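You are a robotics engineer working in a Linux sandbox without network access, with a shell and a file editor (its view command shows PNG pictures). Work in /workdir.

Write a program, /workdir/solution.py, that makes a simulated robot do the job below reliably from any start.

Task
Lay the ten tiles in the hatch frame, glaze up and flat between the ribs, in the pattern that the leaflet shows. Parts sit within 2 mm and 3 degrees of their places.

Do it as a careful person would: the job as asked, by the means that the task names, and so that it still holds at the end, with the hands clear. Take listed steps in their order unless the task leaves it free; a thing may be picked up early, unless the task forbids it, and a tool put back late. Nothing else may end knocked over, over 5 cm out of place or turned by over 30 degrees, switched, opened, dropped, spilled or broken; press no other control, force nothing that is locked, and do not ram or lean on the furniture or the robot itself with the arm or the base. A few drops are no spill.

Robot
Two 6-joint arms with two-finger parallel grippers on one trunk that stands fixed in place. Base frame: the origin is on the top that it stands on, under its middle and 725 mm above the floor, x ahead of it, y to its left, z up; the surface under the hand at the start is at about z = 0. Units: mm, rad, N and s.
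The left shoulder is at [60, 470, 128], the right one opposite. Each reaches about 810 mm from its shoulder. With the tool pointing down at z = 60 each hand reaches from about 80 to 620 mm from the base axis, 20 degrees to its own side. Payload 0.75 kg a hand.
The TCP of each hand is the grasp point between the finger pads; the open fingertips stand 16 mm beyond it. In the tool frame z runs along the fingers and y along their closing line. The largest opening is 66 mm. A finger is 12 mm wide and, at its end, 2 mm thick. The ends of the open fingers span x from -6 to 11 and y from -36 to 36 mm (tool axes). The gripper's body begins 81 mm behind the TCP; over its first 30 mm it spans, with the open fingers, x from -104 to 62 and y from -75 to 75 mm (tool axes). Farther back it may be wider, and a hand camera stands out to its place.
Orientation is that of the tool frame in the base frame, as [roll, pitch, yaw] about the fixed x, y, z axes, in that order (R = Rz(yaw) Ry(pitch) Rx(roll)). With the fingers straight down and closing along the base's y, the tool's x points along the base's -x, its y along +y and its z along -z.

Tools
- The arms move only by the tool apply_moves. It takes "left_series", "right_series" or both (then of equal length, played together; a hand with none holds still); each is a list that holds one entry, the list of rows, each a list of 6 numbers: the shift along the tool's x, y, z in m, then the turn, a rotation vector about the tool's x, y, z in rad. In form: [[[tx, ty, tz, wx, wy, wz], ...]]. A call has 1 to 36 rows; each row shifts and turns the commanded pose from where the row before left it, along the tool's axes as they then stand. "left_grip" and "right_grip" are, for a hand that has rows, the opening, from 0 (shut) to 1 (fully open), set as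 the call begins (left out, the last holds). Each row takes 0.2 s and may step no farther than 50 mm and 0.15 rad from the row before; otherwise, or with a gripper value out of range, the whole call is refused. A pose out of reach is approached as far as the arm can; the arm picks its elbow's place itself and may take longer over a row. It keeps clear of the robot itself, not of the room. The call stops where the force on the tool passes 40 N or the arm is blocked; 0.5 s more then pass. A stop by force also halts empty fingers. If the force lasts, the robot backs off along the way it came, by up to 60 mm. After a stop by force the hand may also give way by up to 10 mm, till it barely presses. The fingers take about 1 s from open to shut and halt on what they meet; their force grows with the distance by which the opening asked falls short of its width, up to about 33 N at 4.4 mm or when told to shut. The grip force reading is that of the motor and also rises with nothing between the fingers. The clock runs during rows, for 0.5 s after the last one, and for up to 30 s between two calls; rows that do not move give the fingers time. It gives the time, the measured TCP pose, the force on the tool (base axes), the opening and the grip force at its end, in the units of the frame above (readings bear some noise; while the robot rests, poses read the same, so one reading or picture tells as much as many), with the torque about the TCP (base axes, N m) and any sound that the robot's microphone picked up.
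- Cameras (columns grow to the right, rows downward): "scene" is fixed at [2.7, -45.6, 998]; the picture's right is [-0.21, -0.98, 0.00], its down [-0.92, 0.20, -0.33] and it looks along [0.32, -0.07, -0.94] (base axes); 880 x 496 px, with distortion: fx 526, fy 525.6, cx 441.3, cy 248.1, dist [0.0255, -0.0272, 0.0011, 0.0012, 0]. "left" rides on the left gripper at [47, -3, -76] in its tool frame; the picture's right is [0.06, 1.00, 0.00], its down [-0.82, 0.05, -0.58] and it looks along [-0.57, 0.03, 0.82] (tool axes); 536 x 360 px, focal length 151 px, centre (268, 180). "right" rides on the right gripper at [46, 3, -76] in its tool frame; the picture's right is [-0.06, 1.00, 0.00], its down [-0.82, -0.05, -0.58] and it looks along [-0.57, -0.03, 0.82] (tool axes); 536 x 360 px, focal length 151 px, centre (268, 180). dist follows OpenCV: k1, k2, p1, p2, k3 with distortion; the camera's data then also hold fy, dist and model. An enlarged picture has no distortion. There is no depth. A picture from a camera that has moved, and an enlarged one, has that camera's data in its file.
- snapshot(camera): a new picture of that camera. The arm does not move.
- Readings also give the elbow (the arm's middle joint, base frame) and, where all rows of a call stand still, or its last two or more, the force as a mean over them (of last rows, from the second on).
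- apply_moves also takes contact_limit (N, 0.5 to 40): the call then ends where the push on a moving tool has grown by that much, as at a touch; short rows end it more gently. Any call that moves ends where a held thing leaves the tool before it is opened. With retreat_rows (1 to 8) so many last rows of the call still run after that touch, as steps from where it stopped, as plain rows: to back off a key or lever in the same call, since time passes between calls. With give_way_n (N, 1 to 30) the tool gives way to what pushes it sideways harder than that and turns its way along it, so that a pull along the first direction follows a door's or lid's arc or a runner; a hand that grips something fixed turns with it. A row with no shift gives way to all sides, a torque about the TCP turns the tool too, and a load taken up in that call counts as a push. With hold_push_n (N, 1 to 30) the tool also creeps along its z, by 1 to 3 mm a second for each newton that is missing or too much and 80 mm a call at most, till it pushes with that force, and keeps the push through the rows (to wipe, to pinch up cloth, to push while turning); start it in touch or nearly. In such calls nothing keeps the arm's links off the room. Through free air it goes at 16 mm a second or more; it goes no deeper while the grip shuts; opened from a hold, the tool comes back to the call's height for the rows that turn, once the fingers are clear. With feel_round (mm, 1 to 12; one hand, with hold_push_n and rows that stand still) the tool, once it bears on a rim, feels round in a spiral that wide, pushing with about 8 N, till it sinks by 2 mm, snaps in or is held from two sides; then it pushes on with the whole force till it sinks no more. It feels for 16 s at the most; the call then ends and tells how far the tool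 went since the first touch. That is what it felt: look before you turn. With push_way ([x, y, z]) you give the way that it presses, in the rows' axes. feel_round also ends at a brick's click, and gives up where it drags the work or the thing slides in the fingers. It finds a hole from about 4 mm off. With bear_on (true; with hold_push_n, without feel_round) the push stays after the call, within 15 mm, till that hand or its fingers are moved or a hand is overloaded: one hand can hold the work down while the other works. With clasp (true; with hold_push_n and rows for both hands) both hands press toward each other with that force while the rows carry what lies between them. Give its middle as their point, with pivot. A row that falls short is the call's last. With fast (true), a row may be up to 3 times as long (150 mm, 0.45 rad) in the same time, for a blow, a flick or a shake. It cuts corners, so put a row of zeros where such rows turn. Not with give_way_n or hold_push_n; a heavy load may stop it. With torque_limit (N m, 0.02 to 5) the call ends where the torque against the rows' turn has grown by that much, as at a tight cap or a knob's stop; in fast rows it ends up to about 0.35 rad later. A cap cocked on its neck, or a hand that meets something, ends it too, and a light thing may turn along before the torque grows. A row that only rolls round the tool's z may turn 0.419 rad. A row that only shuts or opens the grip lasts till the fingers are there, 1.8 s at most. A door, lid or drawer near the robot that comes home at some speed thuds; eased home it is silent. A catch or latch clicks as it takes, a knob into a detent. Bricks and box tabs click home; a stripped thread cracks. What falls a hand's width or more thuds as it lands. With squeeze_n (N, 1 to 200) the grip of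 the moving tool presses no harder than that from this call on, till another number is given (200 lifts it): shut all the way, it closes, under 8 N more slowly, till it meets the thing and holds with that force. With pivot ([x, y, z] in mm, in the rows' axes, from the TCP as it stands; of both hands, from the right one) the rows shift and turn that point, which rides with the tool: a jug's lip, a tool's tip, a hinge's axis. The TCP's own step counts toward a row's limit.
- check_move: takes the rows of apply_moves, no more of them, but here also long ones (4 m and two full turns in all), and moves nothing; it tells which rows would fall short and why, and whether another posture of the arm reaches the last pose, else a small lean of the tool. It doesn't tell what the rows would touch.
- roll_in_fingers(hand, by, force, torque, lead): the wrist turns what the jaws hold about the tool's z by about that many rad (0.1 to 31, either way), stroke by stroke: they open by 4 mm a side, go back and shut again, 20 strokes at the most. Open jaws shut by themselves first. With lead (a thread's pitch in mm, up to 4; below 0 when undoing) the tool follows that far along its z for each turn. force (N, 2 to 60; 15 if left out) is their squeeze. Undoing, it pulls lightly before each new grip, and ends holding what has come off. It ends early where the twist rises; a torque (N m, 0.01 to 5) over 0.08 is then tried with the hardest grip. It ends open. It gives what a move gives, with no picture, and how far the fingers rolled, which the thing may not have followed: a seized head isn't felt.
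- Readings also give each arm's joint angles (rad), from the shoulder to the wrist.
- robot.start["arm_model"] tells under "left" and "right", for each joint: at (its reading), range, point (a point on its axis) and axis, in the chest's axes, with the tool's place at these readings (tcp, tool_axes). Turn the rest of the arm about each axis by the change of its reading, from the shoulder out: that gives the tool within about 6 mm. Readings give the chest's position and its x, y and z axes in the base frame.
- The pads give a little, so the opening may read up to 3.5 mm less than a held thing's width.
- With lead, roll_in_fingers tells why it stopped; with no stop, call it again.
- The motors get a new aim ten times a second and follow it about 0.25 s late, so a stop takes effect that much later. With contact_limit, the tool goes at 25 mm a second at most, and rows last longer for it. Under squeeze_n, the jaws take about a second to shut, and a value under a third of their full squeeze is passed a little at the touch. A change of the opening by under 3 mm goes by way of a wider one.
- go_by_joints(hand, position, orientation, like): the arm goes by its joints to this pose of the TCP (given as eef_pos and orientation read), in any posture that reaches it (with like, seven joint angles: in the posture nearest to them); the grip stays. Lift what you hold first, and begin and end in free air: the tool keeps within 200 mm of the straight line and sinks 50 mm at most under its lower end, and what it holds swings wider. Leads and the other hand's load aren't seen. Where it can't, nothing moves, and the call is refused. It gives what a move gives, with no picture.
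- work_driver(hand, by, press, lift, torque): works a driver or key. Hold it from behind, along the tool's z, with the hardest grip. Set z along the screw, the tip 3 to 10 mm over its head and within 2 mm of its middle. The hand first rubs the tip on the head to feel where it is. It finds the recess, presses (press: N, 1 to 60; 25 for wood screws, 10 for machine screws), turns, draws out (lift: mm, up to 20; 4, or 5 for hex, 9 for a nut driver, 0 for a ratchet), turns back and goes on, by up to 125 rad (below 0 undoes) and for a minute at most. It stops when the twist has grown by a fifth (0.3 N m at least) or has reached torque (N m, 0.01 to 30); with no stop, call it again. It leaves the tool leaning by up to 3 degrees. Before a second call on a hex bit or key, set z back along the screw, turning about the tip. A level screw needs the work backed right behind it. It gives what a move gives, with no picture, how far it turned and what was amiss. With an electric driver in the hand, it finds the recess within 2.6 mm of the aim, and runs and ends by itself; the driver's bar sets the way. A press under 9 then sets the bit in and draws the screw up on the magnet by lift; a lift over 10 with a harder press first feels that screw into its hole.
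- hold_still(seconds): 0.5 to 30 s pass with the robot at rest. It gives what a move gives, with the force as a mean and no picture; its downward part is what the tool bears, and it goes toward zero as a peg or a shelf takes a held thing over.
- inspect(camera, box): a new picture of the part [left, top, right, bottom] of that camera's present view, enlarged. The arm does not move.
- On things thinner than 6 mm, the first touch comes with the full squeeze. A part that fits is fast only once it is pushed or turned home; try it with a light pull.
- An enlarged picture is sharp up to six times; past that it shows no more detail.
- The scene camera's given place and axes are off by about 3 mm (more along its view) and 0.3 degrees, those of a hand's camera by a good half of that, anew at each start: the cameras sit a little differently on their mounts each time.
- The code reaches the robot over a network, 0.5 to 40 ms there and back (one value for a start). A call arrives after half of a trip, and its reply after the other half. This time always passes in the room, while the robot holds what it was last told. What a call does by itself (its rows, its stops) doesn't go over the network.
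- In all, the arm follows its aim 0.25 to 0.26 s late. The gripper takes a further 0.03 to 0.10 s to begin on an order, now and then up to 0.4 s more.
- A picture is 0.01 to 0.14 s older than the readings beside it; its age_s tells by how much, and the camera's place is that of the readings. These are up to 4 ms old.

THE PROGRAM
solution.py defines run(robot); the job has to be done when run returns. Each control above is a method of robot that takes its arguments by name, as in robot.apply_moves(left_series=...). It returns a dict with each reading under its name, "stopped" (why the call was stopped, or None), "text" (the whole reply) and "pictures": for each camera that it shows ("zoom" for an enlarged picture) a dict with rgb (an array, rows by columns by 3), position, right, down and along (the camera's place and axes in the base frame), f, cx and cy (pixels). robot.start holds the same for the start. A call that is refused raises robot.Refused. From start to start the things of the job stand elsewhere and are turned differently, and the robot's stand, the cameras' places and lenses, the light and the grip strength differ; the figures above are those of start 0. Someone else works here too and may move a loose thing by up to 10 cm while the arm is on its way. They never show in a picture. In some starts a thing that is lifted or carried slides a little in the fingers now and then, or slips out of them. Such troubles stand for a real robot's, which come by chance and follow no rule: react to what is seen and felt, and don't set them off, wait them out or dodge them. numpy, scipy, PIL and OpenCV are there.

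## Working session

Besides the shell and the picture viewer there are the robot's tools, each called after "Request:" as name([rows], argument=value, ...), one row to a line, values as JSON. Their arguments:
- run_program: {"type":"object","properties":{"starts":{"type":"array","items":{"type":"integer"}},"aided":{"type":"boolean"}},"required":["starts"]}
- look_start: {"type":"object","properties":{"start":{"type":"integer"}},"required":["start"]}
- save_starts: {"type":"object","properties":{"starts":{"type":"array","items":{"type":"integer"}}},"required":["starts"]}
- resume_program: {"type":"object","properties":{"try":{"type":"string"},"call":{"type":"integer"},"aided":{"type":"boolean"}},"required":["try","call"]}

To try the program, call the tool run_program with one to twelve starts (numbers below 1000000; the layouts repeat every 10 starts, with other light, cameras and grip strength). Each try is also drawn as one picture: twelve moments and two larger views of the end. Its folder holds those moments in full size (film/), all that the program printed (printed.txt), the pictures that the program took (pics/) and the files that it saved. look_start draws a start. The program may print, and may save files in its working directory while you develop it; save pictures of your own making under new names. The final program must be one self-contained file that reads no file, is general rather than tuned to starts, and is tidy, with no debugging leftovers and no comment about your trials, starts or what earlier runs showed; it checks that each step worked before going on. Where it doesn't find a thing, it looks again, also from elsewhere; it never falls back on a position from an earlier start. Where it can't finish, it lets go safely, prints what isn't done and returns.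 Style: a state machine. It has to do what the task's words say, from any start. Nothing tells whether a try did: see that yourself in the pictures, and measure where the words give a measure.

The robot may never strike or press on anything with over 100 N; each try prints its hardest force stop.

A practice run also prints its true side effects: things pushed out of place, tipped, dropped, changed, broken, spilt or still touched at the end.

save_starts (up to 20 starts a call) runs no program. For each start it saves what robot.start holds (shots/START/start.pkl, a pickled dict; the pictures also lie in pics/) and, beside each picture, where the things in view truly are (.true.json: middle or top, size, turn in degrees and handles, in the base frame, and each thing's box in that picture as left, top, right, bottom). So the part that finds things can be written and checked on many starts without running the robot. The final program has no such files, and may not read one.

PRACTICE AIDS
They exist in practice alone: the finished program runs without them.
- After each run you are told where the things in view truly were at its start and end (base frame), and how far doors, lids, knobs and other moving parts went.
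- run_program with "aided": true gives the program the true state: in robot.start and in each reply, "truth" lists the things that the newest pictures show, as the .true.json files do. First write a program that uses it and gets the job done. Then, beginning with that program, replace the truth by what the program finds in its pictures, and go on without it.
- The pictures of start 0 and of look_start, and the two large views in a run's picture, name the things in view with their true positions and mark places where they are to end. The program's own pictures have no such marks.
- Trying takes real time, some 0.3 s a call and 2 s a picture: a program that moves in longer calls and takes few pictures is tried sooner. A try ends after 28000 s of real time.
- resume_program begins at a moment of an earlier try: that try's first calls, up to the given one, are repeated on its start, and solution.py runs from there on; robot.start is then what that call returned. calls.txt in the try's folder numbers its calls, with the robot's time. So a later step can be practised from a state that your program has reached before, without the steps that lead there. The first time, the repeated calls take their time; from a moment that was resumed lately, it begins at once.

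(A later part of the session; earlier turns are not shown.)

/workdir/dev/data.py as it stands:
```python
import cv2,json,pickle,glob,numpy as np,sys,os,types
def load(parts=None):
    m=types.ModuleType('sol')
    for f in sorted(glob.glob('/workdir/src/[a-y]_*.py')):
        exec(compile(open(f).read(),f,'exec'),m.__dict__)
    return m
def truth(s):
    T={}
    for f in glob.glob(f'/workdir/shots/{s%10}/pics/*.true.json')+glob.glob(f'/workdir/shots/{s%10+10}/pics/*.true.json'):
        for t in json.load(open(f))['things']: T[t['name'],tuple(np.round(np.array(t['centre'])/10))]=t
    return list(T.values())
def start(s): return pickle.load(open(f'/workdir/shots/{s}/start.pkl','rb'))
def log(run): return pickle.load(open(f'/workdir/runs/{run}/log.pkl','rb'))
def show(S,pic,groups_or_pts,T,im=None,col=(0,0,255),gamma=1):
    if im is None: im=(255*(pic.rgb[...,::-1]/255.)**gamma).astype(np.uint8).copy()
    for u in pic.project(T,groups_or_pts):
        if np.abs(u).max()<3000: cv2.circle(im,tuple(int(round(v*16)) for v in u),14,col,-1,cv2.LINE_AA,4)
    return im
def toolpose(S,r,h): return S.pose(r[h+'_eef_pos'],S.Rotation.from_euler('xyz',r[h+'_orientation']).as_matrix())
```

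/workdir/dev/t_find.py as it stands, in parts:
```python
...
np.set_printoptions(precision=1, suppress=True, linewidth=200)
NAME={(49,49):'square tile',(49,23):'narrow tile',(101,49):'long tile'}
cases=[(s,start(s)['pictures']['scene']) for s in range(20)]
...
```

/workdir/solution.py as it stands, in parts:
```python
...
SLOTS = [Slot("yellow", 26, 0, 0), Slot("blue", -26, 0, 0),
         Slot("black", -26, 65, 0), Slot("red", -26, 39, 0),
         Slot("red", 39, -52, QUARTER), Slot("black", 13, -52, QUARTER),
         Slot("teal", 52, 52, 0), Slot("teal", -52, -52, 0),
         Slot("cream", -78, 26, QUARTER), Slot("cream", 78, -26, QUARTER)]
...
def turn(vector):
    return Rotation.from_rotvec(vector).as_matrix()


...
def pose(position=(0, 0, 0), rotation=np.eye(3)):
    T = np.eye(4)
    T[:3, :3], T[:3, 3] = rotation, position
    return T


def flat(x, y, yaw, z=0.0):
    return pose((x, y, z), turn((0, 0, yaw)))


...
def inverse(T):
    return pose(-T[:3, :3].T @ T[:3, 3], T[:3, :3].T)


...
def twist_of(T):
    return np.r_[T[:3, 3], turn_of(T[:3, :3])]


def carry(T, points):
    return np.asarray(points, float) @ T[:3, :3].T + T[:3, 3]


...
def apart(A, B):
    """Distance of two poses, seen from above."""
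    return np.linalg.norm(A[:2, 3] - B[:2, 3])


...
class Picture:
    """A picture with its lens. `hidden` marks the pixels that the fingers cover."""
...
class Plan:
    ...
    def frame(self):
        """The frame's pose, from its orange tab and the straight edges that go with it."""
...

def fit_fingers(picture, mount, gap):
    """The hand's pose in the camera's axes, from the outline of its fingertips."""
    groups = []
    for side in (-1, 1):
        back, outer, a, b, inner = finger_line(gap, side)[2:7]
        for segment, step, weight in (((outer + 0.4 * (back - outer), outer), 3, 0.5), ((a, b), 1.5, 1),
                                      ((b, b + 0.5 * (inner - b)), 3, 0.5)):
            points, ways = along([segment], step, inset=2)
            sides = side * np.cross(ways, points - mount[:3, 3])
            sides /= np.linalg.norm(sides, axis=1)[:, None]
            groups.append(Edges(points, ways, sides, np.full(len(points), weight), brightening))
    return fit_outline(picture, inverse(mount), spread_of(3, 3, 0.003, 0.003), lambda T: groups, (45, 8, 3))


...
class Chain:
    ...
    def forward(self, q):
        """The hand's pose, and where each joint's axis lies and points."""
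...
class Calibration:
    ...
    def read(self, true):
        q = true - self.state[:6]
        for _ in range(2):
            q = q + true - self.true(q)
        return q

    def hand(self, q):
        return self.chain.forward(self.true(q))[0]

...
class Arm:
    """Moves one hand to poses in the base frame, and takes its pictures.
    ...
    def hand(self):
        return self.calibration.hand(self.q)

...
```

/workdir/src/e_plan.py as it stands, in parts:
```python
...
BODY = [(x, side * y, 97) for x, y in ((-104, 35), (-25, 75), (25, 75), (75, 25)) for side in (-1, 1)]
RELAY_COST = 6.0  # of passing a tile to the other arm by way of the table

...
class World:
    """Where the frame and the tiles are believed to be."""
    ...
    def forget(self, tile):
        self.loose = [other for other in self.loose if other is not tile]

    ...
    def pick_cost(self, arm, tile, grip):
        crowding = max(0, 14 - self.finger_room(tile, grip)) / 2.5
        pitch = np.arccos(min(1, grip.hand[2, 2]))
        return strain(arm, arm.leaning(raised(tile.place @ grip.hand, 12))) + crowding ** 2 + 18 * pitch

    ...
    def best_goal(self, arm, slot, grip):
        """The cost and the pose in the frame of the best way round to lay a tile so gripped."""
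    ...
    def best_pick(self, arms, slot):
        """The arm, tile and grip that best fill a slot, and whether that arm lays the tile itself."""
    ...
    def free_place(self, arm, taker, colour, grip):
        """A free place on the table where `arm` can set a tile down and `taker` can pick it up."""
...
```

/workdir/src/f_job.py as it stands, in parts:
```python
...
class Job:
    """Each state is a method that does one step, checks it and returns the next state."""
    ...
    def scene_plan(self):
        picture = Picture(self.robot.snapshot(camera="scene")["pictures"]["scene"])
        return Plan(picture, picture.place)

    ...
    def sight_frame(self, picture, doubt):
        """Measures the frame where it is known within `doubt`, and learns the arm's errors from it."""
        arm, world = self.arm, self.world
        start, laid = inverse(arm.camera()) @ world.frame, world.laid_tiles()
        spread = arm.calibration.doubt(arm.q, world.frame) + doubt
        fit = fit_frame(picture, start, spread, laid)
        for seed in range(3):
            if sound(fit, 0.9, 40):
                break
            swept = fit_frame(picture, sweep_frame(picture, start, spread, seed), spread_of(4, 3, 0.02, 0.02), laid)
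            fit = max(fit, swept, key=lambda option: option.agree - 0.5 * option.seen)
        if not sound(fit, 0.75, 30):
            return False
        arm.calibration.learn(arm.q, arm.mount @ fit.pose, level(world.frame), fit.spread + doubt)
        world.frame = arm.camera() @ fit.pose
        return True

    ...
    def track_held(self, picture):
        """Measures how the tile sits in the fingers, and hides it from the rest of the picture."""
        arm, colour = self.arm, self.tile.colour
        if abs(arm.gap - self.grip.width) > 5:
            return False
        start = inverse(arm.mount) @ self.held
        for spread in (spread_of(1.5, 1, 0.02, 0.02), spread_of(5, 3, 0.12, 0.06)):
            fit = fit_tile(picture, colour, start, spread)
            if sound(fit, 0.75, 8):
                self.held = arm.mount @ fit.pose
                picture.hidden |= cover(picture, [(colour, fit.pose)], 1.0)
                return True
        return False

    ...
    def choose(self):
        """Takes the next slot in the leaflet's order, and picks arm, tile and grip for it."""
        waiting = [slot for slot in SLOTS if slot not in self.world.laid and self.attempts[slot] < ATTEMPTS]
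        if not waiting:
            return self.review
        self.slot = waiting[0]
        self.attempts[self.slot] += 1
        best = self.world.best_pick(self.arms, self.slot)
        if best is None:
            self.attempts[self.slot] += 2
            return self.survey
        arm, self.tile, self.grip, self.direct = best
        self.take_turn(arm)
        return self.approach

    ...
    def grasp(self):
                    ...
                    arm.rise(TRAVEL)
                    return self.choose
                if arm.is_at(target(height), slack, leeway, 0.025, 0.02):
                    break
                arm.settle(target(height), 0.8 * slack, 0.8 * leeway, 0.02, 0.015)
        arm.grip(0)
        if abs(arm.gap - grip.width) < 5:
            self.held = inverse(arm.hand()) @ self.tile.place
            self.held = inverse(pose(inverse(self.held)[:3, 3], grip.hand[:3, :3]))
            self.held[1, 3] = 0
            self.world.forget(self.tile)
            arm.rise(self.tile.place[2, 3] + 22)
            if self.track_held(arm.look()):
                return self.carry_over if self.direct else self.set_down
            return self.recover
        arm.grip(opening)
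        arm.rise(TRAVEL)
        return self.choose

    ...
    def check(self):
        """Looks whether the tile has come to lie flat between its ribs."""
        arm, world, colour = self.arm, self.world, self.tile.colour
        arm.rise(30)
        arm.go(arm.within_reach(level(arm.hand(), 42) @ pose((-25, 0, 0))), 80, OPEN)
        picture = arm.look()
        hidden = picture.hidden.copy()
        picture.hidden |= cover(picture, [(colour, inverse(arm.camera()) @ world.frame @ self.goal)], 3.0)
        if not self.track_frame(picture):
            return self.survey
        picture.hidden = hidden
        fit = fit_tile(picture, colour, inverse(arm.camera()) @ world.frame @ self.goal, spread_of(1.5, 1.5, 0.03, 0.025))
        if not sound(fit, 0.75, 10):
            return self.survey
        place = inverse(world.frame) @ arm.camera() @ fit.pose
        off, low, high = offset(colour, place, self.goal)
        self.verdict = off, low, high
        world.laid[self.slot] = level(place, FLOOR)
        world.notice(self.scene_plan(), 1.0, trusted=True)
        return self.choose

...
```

```bash
cd /workdir && python3 - <<'E'
def sub(f,a,b):
    s=open(f).read(); assert s.count(a)==1,(f,a,s.count(a)); open(f,'w').write(s.replace(a,b))
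f='/workdir/src/f_job.py'
sub(f,'''            self.held = inverse(pose(inverse(self.held)[:3, 3], grip.hand[:3, :3]))
            self.held[1, 3] = 0
''','''            across = self.held[:3, :3] @ grip.hand[:3, 1]
            self.held = pose(self.held[:3, 3] * (1, 0, 1), turn(np.cross(across, (0, 1, 0))) @ self.held[:3, :3])
''')
sub(f,"        self.verdict = off, low, high\n","")
E
cat > dev/foot.py <<'E'

# ======== development logging
import pickle,time,traceback
np.set_printoptions(precision=1, suppress=True, linewidth=200)
FITS=[]; DRIVES=[]; NOW={'call':0,'clock':0,'truth':None,'job':None,'state':''}; OUT=open('log.txt','w'); DEG=np.r_[1,1,1,57.3,57.3,57.3]
def say(*a): print('%4d %5.0f'%(NOW['call'],NOW['clock']),*a,file=OUT,flush=True)
class Proxy:
    def __init__(s,r): s.r=r; s.start=r.start; s.Refused=r.Refused
    def __getattr__(s,n):
        f=getattr(s.r,n)
        def g(**k):
            NOW['call']+=1; r=f(**k); NOW['clock']=r.get('clock',NOW['clock'])
            if r.get('truth'): NOW['truth']=r['truth']
            for p in r.get('pictures',{}).values(): p['call']=NOW['call']
            if r.get('stopped'): say('  STOPPED',r['stopped'])
            for l in r.get('text','').split('\n'):
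                if 'sound' in l or 'heard' in l or 'short' in l: say('  TEXT',l[:300])
            return r
        return g
_pi=Picture.__init__
def pi(s,d): _pi(s,d); s.call=d.get('call',0)
Picture.__init__=pi
def wrapfit(name):
    f=globals()[name]
    def g(picture,*a):
        r=f(picture,*a); start=a[1] if name=='fit_tile' else a[0] if name=='fit_frame' else inverse(a[0])
        FITS.append(dict(name=name,call=picture.call,state=NOW['state'],hidden=np.packbits(picture.hidden),args=[[tuple(t) for t in x] if isinstance(x,list) else x for x in a],fit=tuple(r),slot=SLOTS.index(NOW['job'].slot) if NOW['job'].slot else -1,mount=NOW['job'].arm.mount,q=NOW['job'].arm.q,arm=NOW['job'].arm.name))
        say('   ',name[4:],'%d/%d'%(r.agree,r.seen),'moved',twist_of(inverse(start)@r.pose)*DEG); return r
    globals()[name]=g
for n in ('fit_tile','fit_frame','fit_fingers'): wrapfit(n)
_offset=offset
def offset(c,p,g):
    r=_offset(c,p,g); say('   offset %.2f %.1f %.1f'%r,twist_of(inverse(g)@p)*DEG); return r
_drive=Arm.drive
def drive(self,q,*a,**k):
    q0=self.q.copy(); tr=self.trim.copy(); _drive(self,q,*a,**k); DRIVES.append((NOW['call'],NOW['state'],self.name,q0,q,self.q.copy(),tr))
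    A,B,C=(self.chain.forward(x)[0] for x in (q,self.q,q0)); say('      drive',self.name[0],A[:3,3]-C[:3,3],'miss',B[:3,3]-A[:3,3],'at',self.hand()[:3,3],'gap',self.gap)
Arm.drive=drive
def wrapstate(n):
    f=getattr(Job,n)
    def g(self):
        NOW['job']=self; NOW['state']=n; extra=''
        if n=='approach': extra='%s %s %s r=%.0f direct=%s width %s grip %s'%(self.slot,self.arm.name,self.tile.place[:3,3],apart(self.tile.place,self.arm.shoulder),self.direct,self.grip.width,twist_of(self.grip.hand)*DEG)
        if n in('carry_over','set_down','lay'): extra='hand in tile %s gap %.1f'%(twist_of(inverse(self.held))*DEG,self.arm.gap)
        if n in('measure',): extra='loose %d frame %s'%(len(self.world.loose),twist_of(self.world.frame)*DEG)
        say(n.upper(),extra); return f(self)
    g.__name__=n; setattr(Job,n,g)
for n in 'survey measure choose approach grasp set_down carry_over seek_frame lay check recover review finish mend'.split():
    if hasattr(Job,n): wrapstate(n)
def run(robot):
    t0=time.time()
    try: Job(Proxy(robot)).run()
    except Exception: say(traceback.format_exc()); print(traceback.format_exc()[-600:])
    finally: pickle.dump((FITS,DRIVES),open('log.pkl','wb')); say('real %.0f cpu %.0f'%(time.time()-t0,time.process_time()))
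E
cat > dev/build.sh <<'E'
#!/bin/bash
# build.sh [footer ...]
cd /workdir; cat src/[a-y]_*.py "$@" > solution.py; python3 -m py_compile solution.py && python3 -m pyflakes solution.py 2>/dev/null; wc -l solution.py
E
chmod +x dev/build.sh; dev/build.sh dev/foot.py
cat > dev/t_plan.py <<'E'
from data import *; import time
S=load(); globals().update(S.__dict__)
np.set_printoptions(precision=0, suppress=True, linewidth=200)
class R: pass
for s in range(10):
    r=R(); r.start=start(s); arms=[Arm(r,'left'),Arm(r,'right')]; W=World(); tr=truth(s)
    t=[t for t in tr if 'frame' in t['name']][0]; W.frame=flat(*t['centre'][:2],np.radians(t['yaw']))@pose((0,-8.5,0))
    lf=[t for t in tr if 'leaf' in t['name']][0]; LF=flat(*lf['centre'][:2],np.radians(lf['yaw']))
    cols={'square tile':['yellow','blue'],'narrow tile':['black','red']*2,'long tile':['teal','cream']*2}
    for t in tr:
        if t['name'] in cols and cols[t['name']]: W.loose.append(Tile(cols[t['name']].pop(),flat(*t['centre'][:2],np.radians(t['yaw']))))
    out=[]; t0=time.time()
    for slot in SLOTS:
        for k in range(3):
            b=W.best_pick(arms,slot)
            if b is None: out.append('NONE'); break
            arm,tile,grip,direct=b; H=tile.place@grip.hand; W.forget(tile)
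            leaf=-96-carry(inverse(LF)@H,BODY)[:,1].max()
            out.append('%s%s r%.0f c%.0f%s%s'%(slot.colour[:3],arm.name[0].upper(),apart(tile.place,arm.shoulder),W.pick_cost(arm,tile,grip),' p%.0f'%np.degrees(np.arccos(grip.hand[2,2])) if grip.hand[2,2]<.999 else '',' LEAF%.0f'%leaf if leaf<15 else ''))
            if direct: c,g=W.best_goal(arm,slot,grip); W.laid[slot]=g; out[-1]+=' >r%.0f c%.0f'%(apart(W.frame@g,arm.shoulder),c); break
            p=W.free_place(arm,arms[1-arms.index(arm)],slot.colour,grip); W.loose.append(Tile(slot.colour,p)); out[-1]+=' via%s'%p[:2,3]
    print(s,'%.0fs'%(time.time()-t0),' | '.join(out))
E
python3 dev/t_plan.py
```

```text
1417 solution.py
0 5s yelL r365 c0 via[175.  45.] | yelR r528 c0 >r340 c0 | bluR r151 c9 p17 >r379 c0 | blaR r321 c0 >r423 c0 | redR r607 c6 p8 >r405 c0 | redL r475 c0 via[175.  30.] | redR r513 c0 >r296 c0 | blaR r339 c0 >r317 c1 | teaR r501 c0 >r362 c1 | teaL r601 c17 p17 LEAF-40 >r634 c6 | creR r230 c0 >r437 c1 | creR r409 c5 >r285 c1
1 6s yelL r442 c0 via[295.  45.] | yelR r566 c3 p8 >r377 c0 | bluR r261 c0 LEAF0 >r423 c0 | blaR r224 c0 >r455 c0 | redL r315 c0 via[295.  30.] | redR r553 c1 >r442 c0 | redL r522 c0 via[295.  30.] | redR r553 c1 >r342 c0 | blaR r312 c0 >r366 c1 | teaR r552 c1 >r384 c1 | teaL r570 c15 p8 >r568 c2 | creR r247 c0 >r481 c1 | creR r356 c0 LEAF-83 >r319 c1
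2 4s yelL r401 c0 via[175. -15.] | yelR r469 c0 >r413 c0 | bluR r263 c0 >r461 c0 | blaR r269 c0 >r489 c0 | redR r591 c4 >r477 c0 | redL r280 c0 via[175. -15.] | redR r469 c0 >r382 c0 | blaR r389 c1 >r407 c1 | teaR r560 c2 >r416 c2 | teaL r489 c3 >r557 c3 | creR r257 c0 >r519 c1 | creR r360 c1 >r355 c1
3 5s yelL r445 c0 via[160. -45.] | yelR r437 c0 >r345 c0 | bluR r248 c0 >r395 c0 | blaR r335 c0 >r417 c0 | redR r582 c3 >r407 c0 | redL r382 c0 via[175. -30.] | redR r455 c0 >r320 c0 | blaR r466 c5 LEAF8 >r346 c1 | teaR r541 c0 >r341 c2 | teaL r510 c5 LEAF-43 via[175.  15.] | teaR r498 c0 >r410 c1 | creR r349 c0 >r452 c1 | creR r157 c8 p8 >r288 c1
4 4s yelL r201 c1 >r498 c0 | bluR r391 c0 via[160.  60.] | bluL r422 c0 >r480 c0 | blaR r254 c0 via[160.  45.] | blaL r437 c0 >r543 c2 | redL r283 c0 >r518 c1 | redL r446 c7 >r455 c1 | blaR r561 c11 p17 >r615 c2 | teaL r249 c0 >r556 c3 | teaL r419 c6 >r423 c1 | creL r511 c1 >r494 c3 | creR r428 c1 >r547 c2
5 6s yelL r404 c0 via[175. -15.] | yelR r469 c0 >r347 c0 | bluR r155 c6 >r389 c0 | blaR r240 c0 >r429 c0 | redL r313 c0 via[190.   0.] | redR r488 c0 >r412 c0 | redL r565 c6 p8 via[190.  15.] | redR r502 c0 >r306 c0 | blaR r443 c8 LEAF-2 >r328 c1 | teaR r570 c3 p8 >r364 c1 | teaL r462 c2 via[190.  15.] | teaR r502 c0 >r386 c1 | creR r247 c0 >r447 c1 | creR r411 c4 >r290 c1
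6 5s yelL r306 c0 >r497 c0 | bluR r381 c0 via[160.  30.] | bluL r451 c0 >r460 c0 | blaR r489 c0 via[160. -30.] | blaL r510 c0 >r510 c0 | redL r243 c0 >r490 c0 | redL r377 c0 >r474 c0 | blaR r417 c5 p8 >r575 c2 | teaL r234 c0 >r552 c2 | teaL r449 c8 LEAF5 >r405 c1 | creR r414 c0 via[160.   0.] | creL r481 c0 >r448 c1 | creR r549 c11 LEAF7 >r517 c1
7 6s yelL r334 c0 via[160.   0.] | yelR r481 c0 >r451 c0 | bluR r224 c0 >r493 c0 | blaR r298 c0 >r532 c0 | redL r249 c0 via[175. -30.] | redR r455 c0 >r516 c0 | redL r431 c0 via[175. -30.] | redR r455 c0 >r411 c0 | blaR r457 c3 >r433 c1 | teaL r378 c0 via[160.   0.] | teaR r481 c0 >r465 c1 | teaL r467 c6 >r530 c2 | creR r313 c0 >r551 c2 | creR r396 c3 LEAF9 >r394 c1
8 4s yelL r461 c1 via[190. -45.] | yelR r445 c0 >r411 c0 | bluR r209 c0 >r454 c0 | blaR r313 c0 >r491 c1 | redL r348 c0 via[175. -30.] | redR r455 c0 >r476 c0 | redR r633 c10 p17 >r372 c1 | blaR r349 c0 >r395 c1 | teaR r545 c1 >r423 c1 | teaL r568 c22 p17 LEAF-49 >r603 c2 | creR r173 c4 >r512 c1 | creR r433 c7 LEAF-24 >r353 c1
9 5s yelL r316 c0 via[175. -45.] | yelR r440 c0 >r421 c0 | bluR r218 c0 >r463 c0 | blaR r268 c0 LEAF14 >r502 c0 | redL r402 c0 via[175. -45.] | redR r440 c0 >r486 c0 | redL r428 c0 via[175. -45.] | redR r440 c0 >r380 c0 | blaR r373 c1 LEAF-18 >r403 c1 | teaR r530 c1 >r435 c1 | teaL r478 c5 p8 >r576 c3 | creR r340 c0 LEAF-34 >r521 c1 | creR r380 c1 >r364 c1
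```

```bash
cd /workdir && sed -i 's/18 \* pitch/45 * pitch/; s/RELAY_COST = 6.0/RELAY_COST = 4.5/' src/e_plan.py && python3 - <<'E'
s=open('dev/t_plan.py').read()
s=s.replace("leaf=-96-carry(inverse(LF)@H,BODY)[:,1].max()","B=carry(inverse(LF)@H,BODY); leaf=np.hypot(np.maximum(0,-96+.5*B[:,2]-B[:,1]),np.maximum(0,np.abs(B[:,0])-210)).min()").replace("leaf<15","leaf<40")
open('dev/t_plan.py','w').write(s)
E
python3 dev/t_plan.py; dev/build.sh dev/foot.py
```

```text
0 5s yelL r365 c0 via[175.  45.] | yelR r528 c0 >r340 c0 | bluR r151 c10 >r379 c0 | blaR r321 c0 >r423 c0 | redL r366 c0 via[190.  45.] | redR r531 c0 >r405 c0 | redL r475 c0 via[175.  30.] | redR r513 c0 >r296 c0 | blaR r339 c0 >r317 c1 | teaR r501 c0 >r362 c1 | teaL r601 c19 via[190.  15.] | teaR r502 c0 >r372 c1 | creR r230 c0 >r437 c1 | creR r409 c5 >r285 c1
1 5s yelL r442 c0 via[295.  45.] | yelR r566 c3 >r377 c0 | bluR r261 c0 >r423 c0 | blaR r224 c0 >r455 c0 | redL r315 c0 via[295.  30.] | redR r553 c1 >r442 c0 | redL r522 c0 via[295.  30.] | redR r553 c1 >r342 c0 | blaR r312 c0 >r366 c1 | teaR r552 c1 >r384 c1 | teaL r570 c19 p8 >r568 c2 | creR r247 c0 >r481 c1 | creR r356 c0 >r319 c1
2 4s yelL r401 c0 via[175. -15.] | yelR r469 c0 >r413 c0 | bluR r263 c0 >r461 c0 | blaR r269 c0 >r489 c0 | redR r591 c4 >r477 c0 | redL r280 c0 via[175. -15.] | redR r469 c0 >r382 c0 | blaR r389 c1 >r407 c1 | teaR r560 c2 >r416 c2 | teaL r489 c3 >r557 c3 | creR r257 c0 >r519 c1 | creR r360 c1 >r355 c1
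3 4s yelL r445 c0 via[160. -45.] | yelR r437 c0 >r345 c0 | bluR r248 c0 >r395 c0 | blaR r335 c0 >r417 c0 | redR r582 c3 >r407 c0 | redL r382 c0 via[175. -30.] | redR r455 c0 >r320 c0 | blaR r466 c5 >r346 c1 | teaR r541 c0 >r341 c2 | teaL r510 c5 via[175.  15.] | teaR r498 c0 >r410 c1 | creR r349 c0 >r452 c1 | creR r157 c8 >r288 c1
4 6s yelL r201 c1 >r498 c0 | bluR r391 c0 via[160.  60.] | bluL r422 c0 >r480 c0 | blaR r254 c0 via[160.  45.] | blaL r437 c0 >r543 c2 | redL r283 c0 >r518 c1 | redL r446 c7 >r455 c1 | blaR r561 c9 via[160.  60.] | blaL r422 c0 >r445 c1 | teaL r249 c0 >r556 c3 | teaL r419 c6 >r423 c1 | creL r511 c1 >r494 c3 | creR r428 c1 >r547 c2
5 7s yelL r404 c0 via[175. -15.] | yelR r469 c0 >r347 c0 | bluR r155 c6 >r389 c0 | blaR r240 c0 >r429 c0 | redL r313 c0 via[190.   0.] | redR r488 c0 >r412 c0 | redL r565 c6 via[190.   0.] | redR r488 c0 >r306 c0 | blaR r443 c8 >r328 c1 | teaR r570 c3 >r364 c1 | teaL r462 c2 via[190.  15.] | teaR r502 c0 >r386 c1 | creR r247 c0 >r447 c1 | creR r411 c4 >r290 c1
6 7s yelL r306 c0 >r497 c0 | bluR r381 c0 via[160.  30.] | bluL r451 c0 >r460 c0 | blaR r489 c0 via[160. -30.] | blaL r510 c0 >r510 c0 | redL r243 c0 >r490 c0 | redL r377 c0 >r474 c0 | blaR r417 c3 via[160. -30.] | blaL r510 c0 >r453 c1 | teaL r234 c0 >r552 c2 | teaL r449 c8 >r405 c1 | creR r414 c0 via[160.   0.] | creL r481 c0 >r448 c1 | creR r549 c11 >r517 c1
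7 7s yelL r334 c0 via[160.   0.] | yelR r481 c0 >r451 c0 | bluR r224 c0 >r493 c0 | blaR r298 c0 >r532 c0 | redL r249 c0 via[175. -30.] | redR r455 c0 >r516 c0 | redL r431 c0 via[175. -30.] | redR r455 c0 >r411 c0 | blaR r457 c3 >r433 c1 | teaL r378 c0 via[160.   0.] | teaR r481 c0 >r465 c1 | teaL r467 c6 >r530 c2 | creR r313 c0 >r551 c2 | creR r396 c3 >r394 c1
8 6s yelL r461 c1 via[190. -45.] | yelR r445 c0 >r411 c0 | bluR r209 c0 >r454 c0 | blaR r313 c0 >r491 c1 | redL r348 c0 via[175. -30.] | redR r455 c0 >r476 c0 | redL r601 c10 via[175. -30.] | redR r455 c0 >r372 c0 | blaR r349 c0 >r395 c1 | teaR r545 c1 >r423 c1 | teaL r568 c18 via[190.   0.] | teaR r488 c0 >r454 c1 | creR r173 c4 >r512 c1 | creR r433 c7 LEAF27 >r353 c1
9 6s yelL r316 c0 via[175. -45.] | yelR r440 c0 >r421 c0 | bluR r218 c0 >r463 c0 | blaR r268 c0 >r502 c0 | redL r402 c0 via[175. -45.] | redR r440 c0 >r486 c0 | redL r428 c0 via[175. -45.] | redR r440 c0 >r380 c0 | blaR r373 c1 LEAF33 >r403 c1 | teaR r530 c1 >r435 c1 | teaL r478 c3 via[175.   0.] | teaR r484 c0 >r460 c1 | creR r340 c0 >r521 c1 | creR r380 c1 >r364 c1
1417 solution.py
```

Request:
run_program(starts=[2,7], aided=true)

```text
start 2: the program ran to its end; ended at 828 s after 691 calls; force stops 0; side effects: none; picture: runs/009_start2/film.png
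truly, at the start (base frame, mm): hatch frame middle [315.0, -111.0, 7.0], turned -101.0 degrees; long tile middle [261.0, -310.0, 5.0], turned 7.0 degrees; long tile middle [447.0, 170.0, 5.0], turned -105.0 degrees; long tile middle [419.0, -491.0, 5.0], turned -76.0 degrees; long tile middle [188.0, 75.0, 5.0], turned -4.0 degrees; square tile middle [316.0, -411.0, 5.0], turned -59.0 degrees; square tile middle [334.0, 177.0, 5.0], turned -126.0 degrees; narrow tile middle [274.0, 81.0, 5.0], turned -87.0 degrees; narrow tile middle [430.0, -349.0, 5.0], turned 20.0 degrees; narrow tile middle [198.0, 226.0, 5.0], turned 16.0 degrees; narrow tile middle [307.0, -578.0, 5.0], turned -16.0 degrees; leaflet middle [658.0, -221.0, 133.0], turned -95.0 degrees
truly, at the end (base frame, mm): hatch frame middle [315.0, -111.0, 7.0], turned -101.0 degrees; long tile middle [348.0, -171.0, 14.0], turned -101.0 degrees; long tile middle [265.0, -50.0, 13.0], turned -101.0 degrees; long tile middle [347.0, -39.0, 13.0], turned -11.0 degrees; long tile middle [176.0, 31.0, 5.0], turned 90.0 degrees; square tile middle [311.0, -84.0, 13.0], turned -10.0 degrees; square tile middle [301.0, -135.0, 13.0], turned -100.0 degrees; narrow tile middle [274.0, 81.0, 5.0], turned -87.0 degrees; narrow tile middle [349.0, -91.0, 13.0], turned 79.0 degrees; narrow tile middle [248.0, -139.0, 13.0], turned 169.0 degrees; narrow tile middle [375.0, -98.0, 15.0], turned 81.0 degrees
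Not done: no tile is seated for black at (13, -52), cream at (78, -26)

start 7: the program ran to its end; ended at 1425 s after 1059 calls; force stops 0; side effects: none; picture: runs/009_start7/film.png
truly, at the start (base frame, mm): hatch frame middle [321.0, -71.0, 7.0], turned -87.0 degrees; long tile middle [296.0, -265.0, 5.0], turned 18.0 degrees; long tile middle [474.0, 254.0, 5.0], turned -105.0 degrees; long tile middle [448.0, -390.0, 5.0], turned -105.0 degrees; long tile middle [237.0, 136.0, 5.0], turned 7.0 degrees; square tile middle [255.0, -359.0, 5.0], turned -80.0 degrees; square tile middle [282.0, 220.0, 5.0], turned -99.0 degrees; narrow tile middle [370.0, 171.0, 5.0], turned -85.0 degrees; narrow tile middle [452.0, -236.0, 5.0], turned -17.0 degrees; narrow tile middle [185.0, 254.0, 5.0], turned -35.0 degrees; narrow tile middle [348.0, -392.0, 5.0], turned -23.0 degrees; leaflet middle [661.0, -113.0, 133.0], turned -96.0 degrees
truly, at the end (base frame, mm): hatch frame middle [321.0, -71.0, 7.0], turned -87.0 degrees; long tile middle [330.0, -175.0, 18.0], turned 30.0 degrees; long tile middle [131.0, 108.0, 5.0], turned -89.0 degrees; long tile middle [158.0, -182.0, 5.0], turned -89.0 degrees; long tile middle [372.0, 197.0, 5.0], turned -60.0 degrees; square tile middle [255.0, -359.0, 5.0], turned -80.0 degrees; square tile middle [163.0, 3.0, 5.0], turned 180.0 degrees; narrow tile middle [164.0, -76.0, 5.0], turned 0.0 degrees; narrow tile middle [350.0, -43.0, 13.0], turned -87.0 degrees; narrow tile middle [250.0, 244.0, 5.0], turned -60.0 degrees; narrow tile middle [375.0, -42.0, 13.0], turned -86.0 degrees
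set_down was interrupted: stopped in row 13 (left hand): the held thing left the tool; the commanded pose is now the measured one
recover was interrupted: stopped in row 16 (right hand): the held thing left the tool; the commanded pose is now the measured one
recover was interrupted: stopped in row 5 (right hand): the held thing left the tool; the commanded pose is now the measured one
Not done: no tile is seated for yellow at (26, 0), blue at (-26, 0), red at (39, -52), black at (13, -52), teal at (52, 52), teal at (-52, -52), cream at (-78, 26), cream at (78, -26)
```

```bash
cd /workdir && tail -1 runs/009_start2/log.txt runs/009_start7/log.txt 2>/dev/null; tail -n1 runs/009_start2/log.txt; head -150 runs/009_start2/log.txt | cut -c1-190
```

```text
 691   828 real 1397 cpu 50
   0     0 SURVEY 
   1     0     fingers 30/30 moved [ 2.9  2.8 -1.3 -0.2 -0.1 -0. ]
   2     3       drive r [ -35.9 -196.8   -4.9] miss [-1.7  2.8 -1. ] at [ 298.3 -514.5  219. ] gap 65.9
   3     3     fingers 29/29 moved [ 2.4 -1.  -1.6  0.1 -0.1  0. ]
   4     7       drive l [-49.8 478.9  28.7] miss [-4.  -1.2 -5.1] at [296.  515.6 214.9] gap 65.8
   5     7 MEASURE loose 10 frame [ 299.2 -106.3    0.    -0.    -0.  -100. ]
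   6    14       drive l [  18.3 -549.6 -104.9] miss [-0.5 -0.8 -0.7] at [313.8 -34.7 109.3] gap 65.8
   7    14     frame 91/149 moved [-2.1  1.6  2.6 -0.4  1.  -3.3]
   7    14     frame 141/151 moved [ 1.8 -1.9  5.3  1.9  1.9  0.1]
   8    20       drive l [-14.8 558.3 113.1] miss [-2.6 -0.8 -6.2] at [297.4 515.9 213.9] gap 65.8
   9    27       drive r [  24.6  355.6 -109. ] miss [ 4.4  0.1 -1.4] at [ 327.3 -158.7  108.6] gap 65.9
  10    27     frame 177/182 moved [ 4.2  0.5  0.7 -1.7 -0.6 -1.4]
  10    27 CHOOSE 
  11    33       drive r [ -30.8 -356.5  112.2] miss [-2.4  3.3 -1.2] at [ 297.6 -513.9  218.8] gap 65.9
  11    33 APPROACH Slot(colour='yellow', x=26, y=0, yaw=0) left [328.1 172.1   0. ] r=401 direct=False width 49 grip [ 0.  0.  5.  0.  0. 90.]
  12    37       drive l [  54.4 -360.3 -151.3] miss [ 0.8 -2.1 -3. ] at [346.7 157.6  60.1] gap 65.8
  13    37     tile 26/32 moved [-0.9 -1.7 -2.4 -0.1 -0.1 -0.1]
  13    37 CHOOSE 
  13    37 APPROACH Slot(colour='yellow', x=26, y=0, yaw=0) left [348.  117.9  -0.3] r=455 direct=False width 49 grip [ 0.  0.  5.  0.  0. 90.]
  14    39       drive l [ 17.3 -51.  -12.8] miss [-1.3 -2.3  0.2] at [364.2 102.7  48.8] gap 65.8
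  15    39     tile 40/40 moved [ 0.   0.  -0.3  0.1 -0.1 -0.1]
  15    39 GRASP 
  16    41       drive l [-16.5  15.7 -30.3] miss [-2.3  1.8  0.4] at [345.7 120.1  19.3] gap 65.8
  17    41     tile 36/40 moved [-0.1 -0.5  0.7 -0.  -0.1 -0. ]
  18    42       drive l [ 2.6 -2.3 -0. ] miss [ 0.  -0.4 -0. ] at [348.4 117.5  19.3] gap 65.8
  19    42     tile 33/40 moved [ 0.   0.2 -0.2  0.2  0.1 -0. ]
  20    44       drive l [ -0.2   0.6 -13.9] miss [-0.3  2.5 -3.4] at [347.9 120.5   2. ] gap 65.8
  21    44     tile 39/40 moved [-0.2 -0.3 -0.1 -0.3  0.1 -0. ]
  22    45       drive l [ 0.3 -2.8  3.2] miss [0.3 0.5 1.4] at [348.6 118.2   6.7] gap 65.8
  23    46       drive l [-0.3 -0.4 -1.5] miss [0.7 0.5 1.4] at [349.  118.3   6.6] gap 65.8
  24    47       drive l [-0.7 -0.5 -1.4] miss [ 0.1 -0.6  0.3] at [348.4 117.2   5.5] gap 65.8
  25    47     tile 35/40 moved [-0.1  0.2  0.1 -0.   0.  -0.2]
  27    51       drive l [ 0.1  0.1 16.7] miss [ 1.1  0.7 -2.2] at [350.  117.9  20.2] gap 48.0
  28    51     tile 30/30 moved [ 0.2 -0.4 -0.2  0.7 -0.7  0. ]
  28    51 SET_DOWN hand in tile [-0.1 -0.4  5.4  0.1  1.  90. ] gap 48.0
  29    53       drive l [ 0.2  0.2 28.8] miss [ 0.3  1.  -0.8] at [350.4 118.8  48.3] gap 48.0
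  30    56       drive l [-188.3 -151.7    1.5] miss [-0.7 -2.7  1.3] at [159.4 -33.1  50.3] gap 48.0
  31    56     tile 30/30 moved [-0.2 -0.2 -0.3 -0.2  0.1  0.2]
  32    57       drive l [  0.6   2.9 -37.6] miss [-0.   0.8  0.9] at [160.1 -29.4  13.5] gap 48.0
  33    59       drive l [-0.  -0.9 -7.8] miss [-0.2 -1.9  4.2] at [160.  -32.1   9.9] gap 48.0
  35    61       drive l [ 0.2  0.1 34.3] miss [ 0.  -0.7  0. ] at [159.7 -33.5  45. ] gap 63.0
  35    61 CHOOSE 
  36    63       drive l [0.  0.  8.2] miss [ 0.7  0.4 -2.7] at [160.4 -33.1  50.5] gap 63.0
  37    68       drive l [132.2 554.3 166.5] miss [-2.6 -0.5 -4.8] at [297.5 516.3 215.4] gap 63.0
  37    68 APPROACH Slot(colour='yellow', x=26, y=0, yaw=0) right [160. -30.   0.] r=451 direct=True width 49 grip [  0.   0.   5.   0.   0. 180.]
  38    73       drive r [-114.2  488.7 -162.9] miss [ 4.   0.2 -3.2] at [182.9 -18.9  53.4] gap 65.9
  39    73     tile 40/40 moved [ 0.1 -0.1 -1.8 -0.2  0.1 -0.1]
  39    73 GRASP 
  40    75       drive r [-19.6 -12.8 -36.1] miss [ 2.7  0.7 -1.2] at [164.6 -32.3  17.7] gap 65.9
  41    75     tile 36/40 moved [ 0.7 -1.3  0.3  0.3 -0.  -0.1]
  42    76       drive r [-1.5 -1.4  0.1] miss [ 3.2 -2.2  0.2] at [166.5 -36.   17.9] gap 65.9
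  43    77       drive r [-3.2  2.3  0.1] miss [ 1.3 -0.9 -1.4] at [164.6 -34.7  16.5] gap 65.9
  44    79       drive r [-1.4  0.9  2.7] miss [ 0.5 -2.  -2. ] at [163.8 -35.8  17.2] gap 65.9
  45    80       drive r [-0.5  2.   2. ] miss [ 1.3  0.  -0.2] at [164.6 -33.8  19. ] gap 65.9
  46    81       drive r [-1.4  0.   0.1] miss [ 0.8 -0.8  0.1] at [164.  -34.6  19.2] gap 65.9
  47    81     tile 33/40 moved [-0.2  0.1  0.1  0.  -0.1 -0.1]
  48    82       drive r [ -0.9   0.7 -14.2] miss [ 0.4 -0.2  0.8] at [163.4 -34.    6. ] gap 65.9
  49    82     tile 39/40 moved [ 0.4 -0.2  0.2  0.  -0.1 -0.1]
  51    86       drive r [-0.1  0.1 15.8] miss [ 1.1 -0.8 -2.7] at [164.8 -33.9  19.7] gap 48.0
  52    86     tile 30/30 moved [ 0.4 -0.2  0.1 -0.7  1.  -0.4]
  52    86 CARRY_OVER hand in tile [   0.     0.1    6.2    1.8    1.  -179.6] gap 48.0
  53    87       drive r [-0.1  0.1 29.1] miss [-0.4  1.1  0.5] at [164.5 -32.8  49.1] gap 48.0
  54    91       drive r [ 134.2 -104.3    0.3] miss [-1.1  0.6  0.5] at [ 299.1 -136.4   49.1] gap 48.0
  55    91     tile 29/30 moved [ 0.   0.1 -0.1  0.6 -0.1  0.1]
  55    91     frame 80/80 moved [ 0.2 -0.4  0.6 -0.4  0.8 -0.3]
  55    91 LAY hand in tile [   0.     0.1    6.3    1.7    0.1 -179.7] gap 48.0
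  56    93       drive r [  0.9  -1.5 -17.3] miss [-0.7  0.6  1.4] at [ 299.2 -137.1   33.2] gap 48.0
  57    93     tile 30/30 moved [-0.1 -0.   0.3 -0.   0.1 -0. ]
  57    93     frame 74/74 moved [-0.   0.7 -0.2 -0.2 -0.  -0.1]
  57    93    offset 1.60 18.9 18.9 [ 0.3  1.5 18.9 -0.  -0.   0.1]
  58    94       drive r [ 1.4 -0.7 -2. ] miss [0.1 0.1 1.9] at [ 300.7 -137.6   33.1] gap 48.0
  59    94     tile 30/30 moved [-0.  0.  0. -0.  0.  0.]
  59    94     frame 76/76 moved [ 0.2 -0.2  0.3  0.1  0.   0. ]
  59    94    offset 0.33 18.4 18.9 [ 0.3 -0.3 18.7 -0.5  0.1  0. ]
  60    96       drive r [-0.3 -0.2 -6.6] miss [-0.9  0.6  0.2] at [ 299.4 -137.3   26.7] gap 48.0
  61    96     tile 30/30 moved [-0.1 -0.   0.1 -0.1 -0.1 -0. ]
  61    96     frame 68/68 moved [-0.1  0.   0.1 -0.   0.1 -0. ]
  61    96    offset 1.03 12.2 12.3 [ 0.3  1.  12.3 -0.  -0.   0. ]
  62    97       drive r [ 0.9 -0.4 -7.7] miss [0.3 0.3 1.1] at [ 300.6 -137.3   20.1] gap 48.0
  63    97     tile 30/30 moved [ 0.  0.  0.  0.  0. -0.]
  63    97     frame 56/56 moved [-0.1  0.2  0.3  0.  -0.1  0.1]
  63    97    offset 0.37 5.4 5.5 [ 0.3  0.1  5.4  0.  -0.1 -0.2]
  64    98 CHECK 
  65    99       drive r [-0.1  0.1  8.9] miss [ 0.8  2.4 -0.8] at [ 301.5 -134.    29.2] gap 55.7
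  66   101       drive r [ 4.8 24.2 12.3] miss [0.2 0.  1.8] at [ 306.5 -109.4   43.8] gap 65.9
  67   101     frame 117/125 moved [ 0.1 -0.6 -0.3 -0.  -0.6 -0. ]
  67   101     tile 40/40 moved [ 0.6  0.  -0.8  0.1 -0.9 -0. ]
  67   101    offset 0.63 -1.2 -0.4 [ 0.6  0.  -0.8  0.1 -0.9 -0. ]
  68   101 CHOOSE 
  68   101 APPROACH Slot(colour='blue', x=-26, y=0, yaw=0) right [ 312. -411.    0.] r=259 direct=True width 49 grip [  0.   0.   5.   0.   0. 180.]
  69   103       drive r [-0.   0.   5.1] miss [-0.9 -0.7 -2.8] at [ 305.5 -110.2   46.1] gap 65.9
  70   106       drive r [  22.8 -286.8    5. ] miss [-1.7  1.5  1.5] at [ 329.  -398.4   50.3] gap 65.9
  71   106     tile 38/40 moved [ 0.6 -0.  -3.1  0.1  0.3 -0. ]
  71   106 GRASP 
  72   108       drive r [-13.9 -10.1 -34.5] miss [ 1.2  2.2 -2.1] at [ 318.9 -405.5   16. ] gap 65.9
  73   108     tile 40/40 moved [ 0.4 -1.   0.2  0.3  0.  -0.3]
  74   109       drive r [-0.4 -2.8  2.3] miss [ 0.8  1.8 -0.5] at [ 319.3 -406.5   17.9] gap 65.9
  75   110       drive r [-0.8 -1.8  0. ] miss [0.7 1.8 0.1] at [ 319.3 -406.6   18. ] gap 65.9
  76   111       drive r [-0.8 -1.7  0. ] miss [ 0.4  1.  -0. ] at [ 319.  -407.3   18. ] gap 65.9
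  77   111     tile 40/40 moved [-0.1 -0.1 -0.3  0.2 -0.1  0. ]
  78   113       drive r [ -0.4  -1.3 -13.8] miss [-0.5  1.2  0.3] at [ 318.1 -407.3    4.4] gap 65.9
  79   113     tile 40/40 moved [ 0.  -0.5  0.8 -0.1 -0.  -0.2]
  80   114       drive r [ 0.7 -1.7  0.4] miss [ 0.3  0.7 -0.1] at [ 319.2 -408.2    4.8] gap 65.9
  81   114     tile 40/40 moved [ 0.1  0.  -0.   0.2  0.   0. ]
  83   118       drive r [ 0.1  0.3 16.8] miss [ 1.4 -0.3  2.8] at [ 320.4 -408.4   24.6] gap 47.8
  84   118     tile 29/29 moved [ 0.7  0.1 -0.   0.4  0.4  0.1]
  84   118 CARRY_OVER hand in tile [ -0.2  -0.    5.2  -0.6   0.6 179.9] gap 47.8
  85   119       drive r [ 0.1  0.4 24.5] miss [-0.5 -1.  -0.4] at [ 319.9 -409.4   48.7] gap 47.8
  86   122       drive r [ -5.5 318.7   0.3] miss [ 4.5 -2.8 -0.4] at [314.7 -89.5  48.8] gap 47.8
  87   122     tile 28/28 moved [ 0.9 -0.2 -0.7  0.   1.2 -0.5]
  87   122     frame 130/139 moved [-1.1  0.3 -0.   0.1 -0.1 -0. ]
  87   122 LAY hand in tile [  -1.2    0.1    5.9    2.5   -0.6 -179.6] gap 47.8
  88   124       drive r [ -4.    2.8 -17.3] miss [ 0.1 -4.  -1.4] at [310.7 -90.6  29.9] gap 47.8
  89   124     tile 28/28 moved [ 0.2  0.  -0.3 -0.2  0.  -0.1]
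  89   124     frame 103/112 moved [-0.1 -0.1  0.2  0.  -0.  -0.2]
  89   124    offset 3.94 14.5 15.5 [-3.9 -1.  15.  -0.3  0.8  0.1]
  90   125       drive r [-0.1  4.   2. ] miss [ 0.2 -2.  -1.9] at [310.8 -88.6  30. ] gap 47.8
  91   126       drive r [-0.2  2.   1.8] miss [ 1.2 -1.2 -0.9] at [311.8 -87.7  31. ] gap 47.8
  92   128       drive r [-1.2  1.2  0. ] miss [ 0.7 -0.6  0.2] at [311.3 -87.2  31.3] gap 47.8
  93   128     tile 28/28 moved [-0.1 -0.1  0.3  0.1  0.5  0.1]
  93   128     frame 113/119 moved [ 0.2  0.2  0.1 -0.  -0.  -0. ]
  93   128    offset 0.80 16.4 16.9 [-0.3 -0.7 16.6 -0.3  0.3  0.2]
  94   129       drive r [-0.6  0.4 -4.6] miss [ 0.7 -1.8  1.3] at [311.4 -88.6  28. ] gap 47.8
  95   129     tile 28/28 moved [ 0.3 -0.1 -0.4 -0.5 -0.2 -0.5]
  95   129     frame 100/107 moved [ 0.1 -0.  -0.   0.   0.1  0. ]
  95   129    offset 1.42 12.6 13.2 [-1.3 -1.2 12.9 -0.6 -0.1 -0.3]
  96   130       drive r [-0.8  1.5  0.1] miss [ 0.3 -0.8  0.1] at [310.8 -87.9  28.2] gap 47.8
  97   131       drive r [-0.3  0.8 -1.1] miss [0.3 0.6 1. ] at [310.9 -86.5  28.1] gap 47.8
  98   131     tile 28/28 moved [ 0.   0.  -0.1  0.  -0.   0.1]
  98   131     frame 107/116 moved [-0.3  0.1 -0.1 -0.  -0.   0. ]
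  98   131    offset 0.43 12.6 13.4 [ 0.4 -0.1 13.  -0.3 -0.5 -0.1]
  99   133       drive r [-0.1 -0.4 -8.3] miss [-0.2 -0.3  0.3] at [310.6 -87.2  19.9] gap 47.8
 100   133     tile 26/28 moved [ 0.  -0.2 -0.  -0.7  0.2 -0.7]
 100   133     frame 81/83 moved [ 0.3 -0.1  0.2  0.1 -0.1 -0. ]
 100   133    offset 0.53 4.3 5.1 [-0.1 -0.2  4.7 -0.7  0.3 -0.7]
 101   134 CHECK 
 102   136       drive r [-0.   0.1  9.8] miss [ 1.9  1.7 -3. ] at [312.7 -85.   27. ] gap 55.8
 103   137       drive r [ 4.8 24.5 15. ] miss [-0.8 -0.2  4.1] at [316.4 -60.6  46.1] gap 66.1
 104   137     frame 110/112 moved [-0.1 -0.7 -0.1  0.1  0.1  0.1]
 104   137     tile 39/40 moved [-0.2  0.  -0.5  0.4  2.8  0.2]
 104   137    offset 0.26 -1.8 0.9 [-0.2  0.  -0.5  0.4  2.8  0.2]
 105   137 CHOOSE 
 105   137 APPROACH Slot(colour='black', x=-26, y=65, yaw=0) right [ 303.6 -579.7    0. ] r=267 direct=True width 23 grip [0. 0. 5. 0. 0. 0.]
 106   143       drive r [   3.4 -518.8    3.8] miss [-1.4  5.6  1.1] at [ 322.9 -580.2   50.9] gap 66.1
 107   143     tile 28/28 moved [-0.2  0.7 -2.3  0.  -0.1  1.6]
 107   143 GRASP 
 108   145       drive r [ -9.8   6.1 -34.3] miss [-0.7  6.1 -3.7] at [ 313.3 -568.3   13.7] gap 37.9
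 109   145     tile 23/24 moved [-1.5  1.4 -1.1  0.  -0.3 -0.2]
 110   146       drive r [ 1.6 -8.   2.7] miss [2.6 3.3 0.6] at [ 317.5 -572.9   17. ] gap 37.9
 111   147       drive r [-2.5 -3.3 -0.1] miss [ 1.6  3.3 -0.1] at [ 316.7 -572.9   16.9] gap 37.9
```

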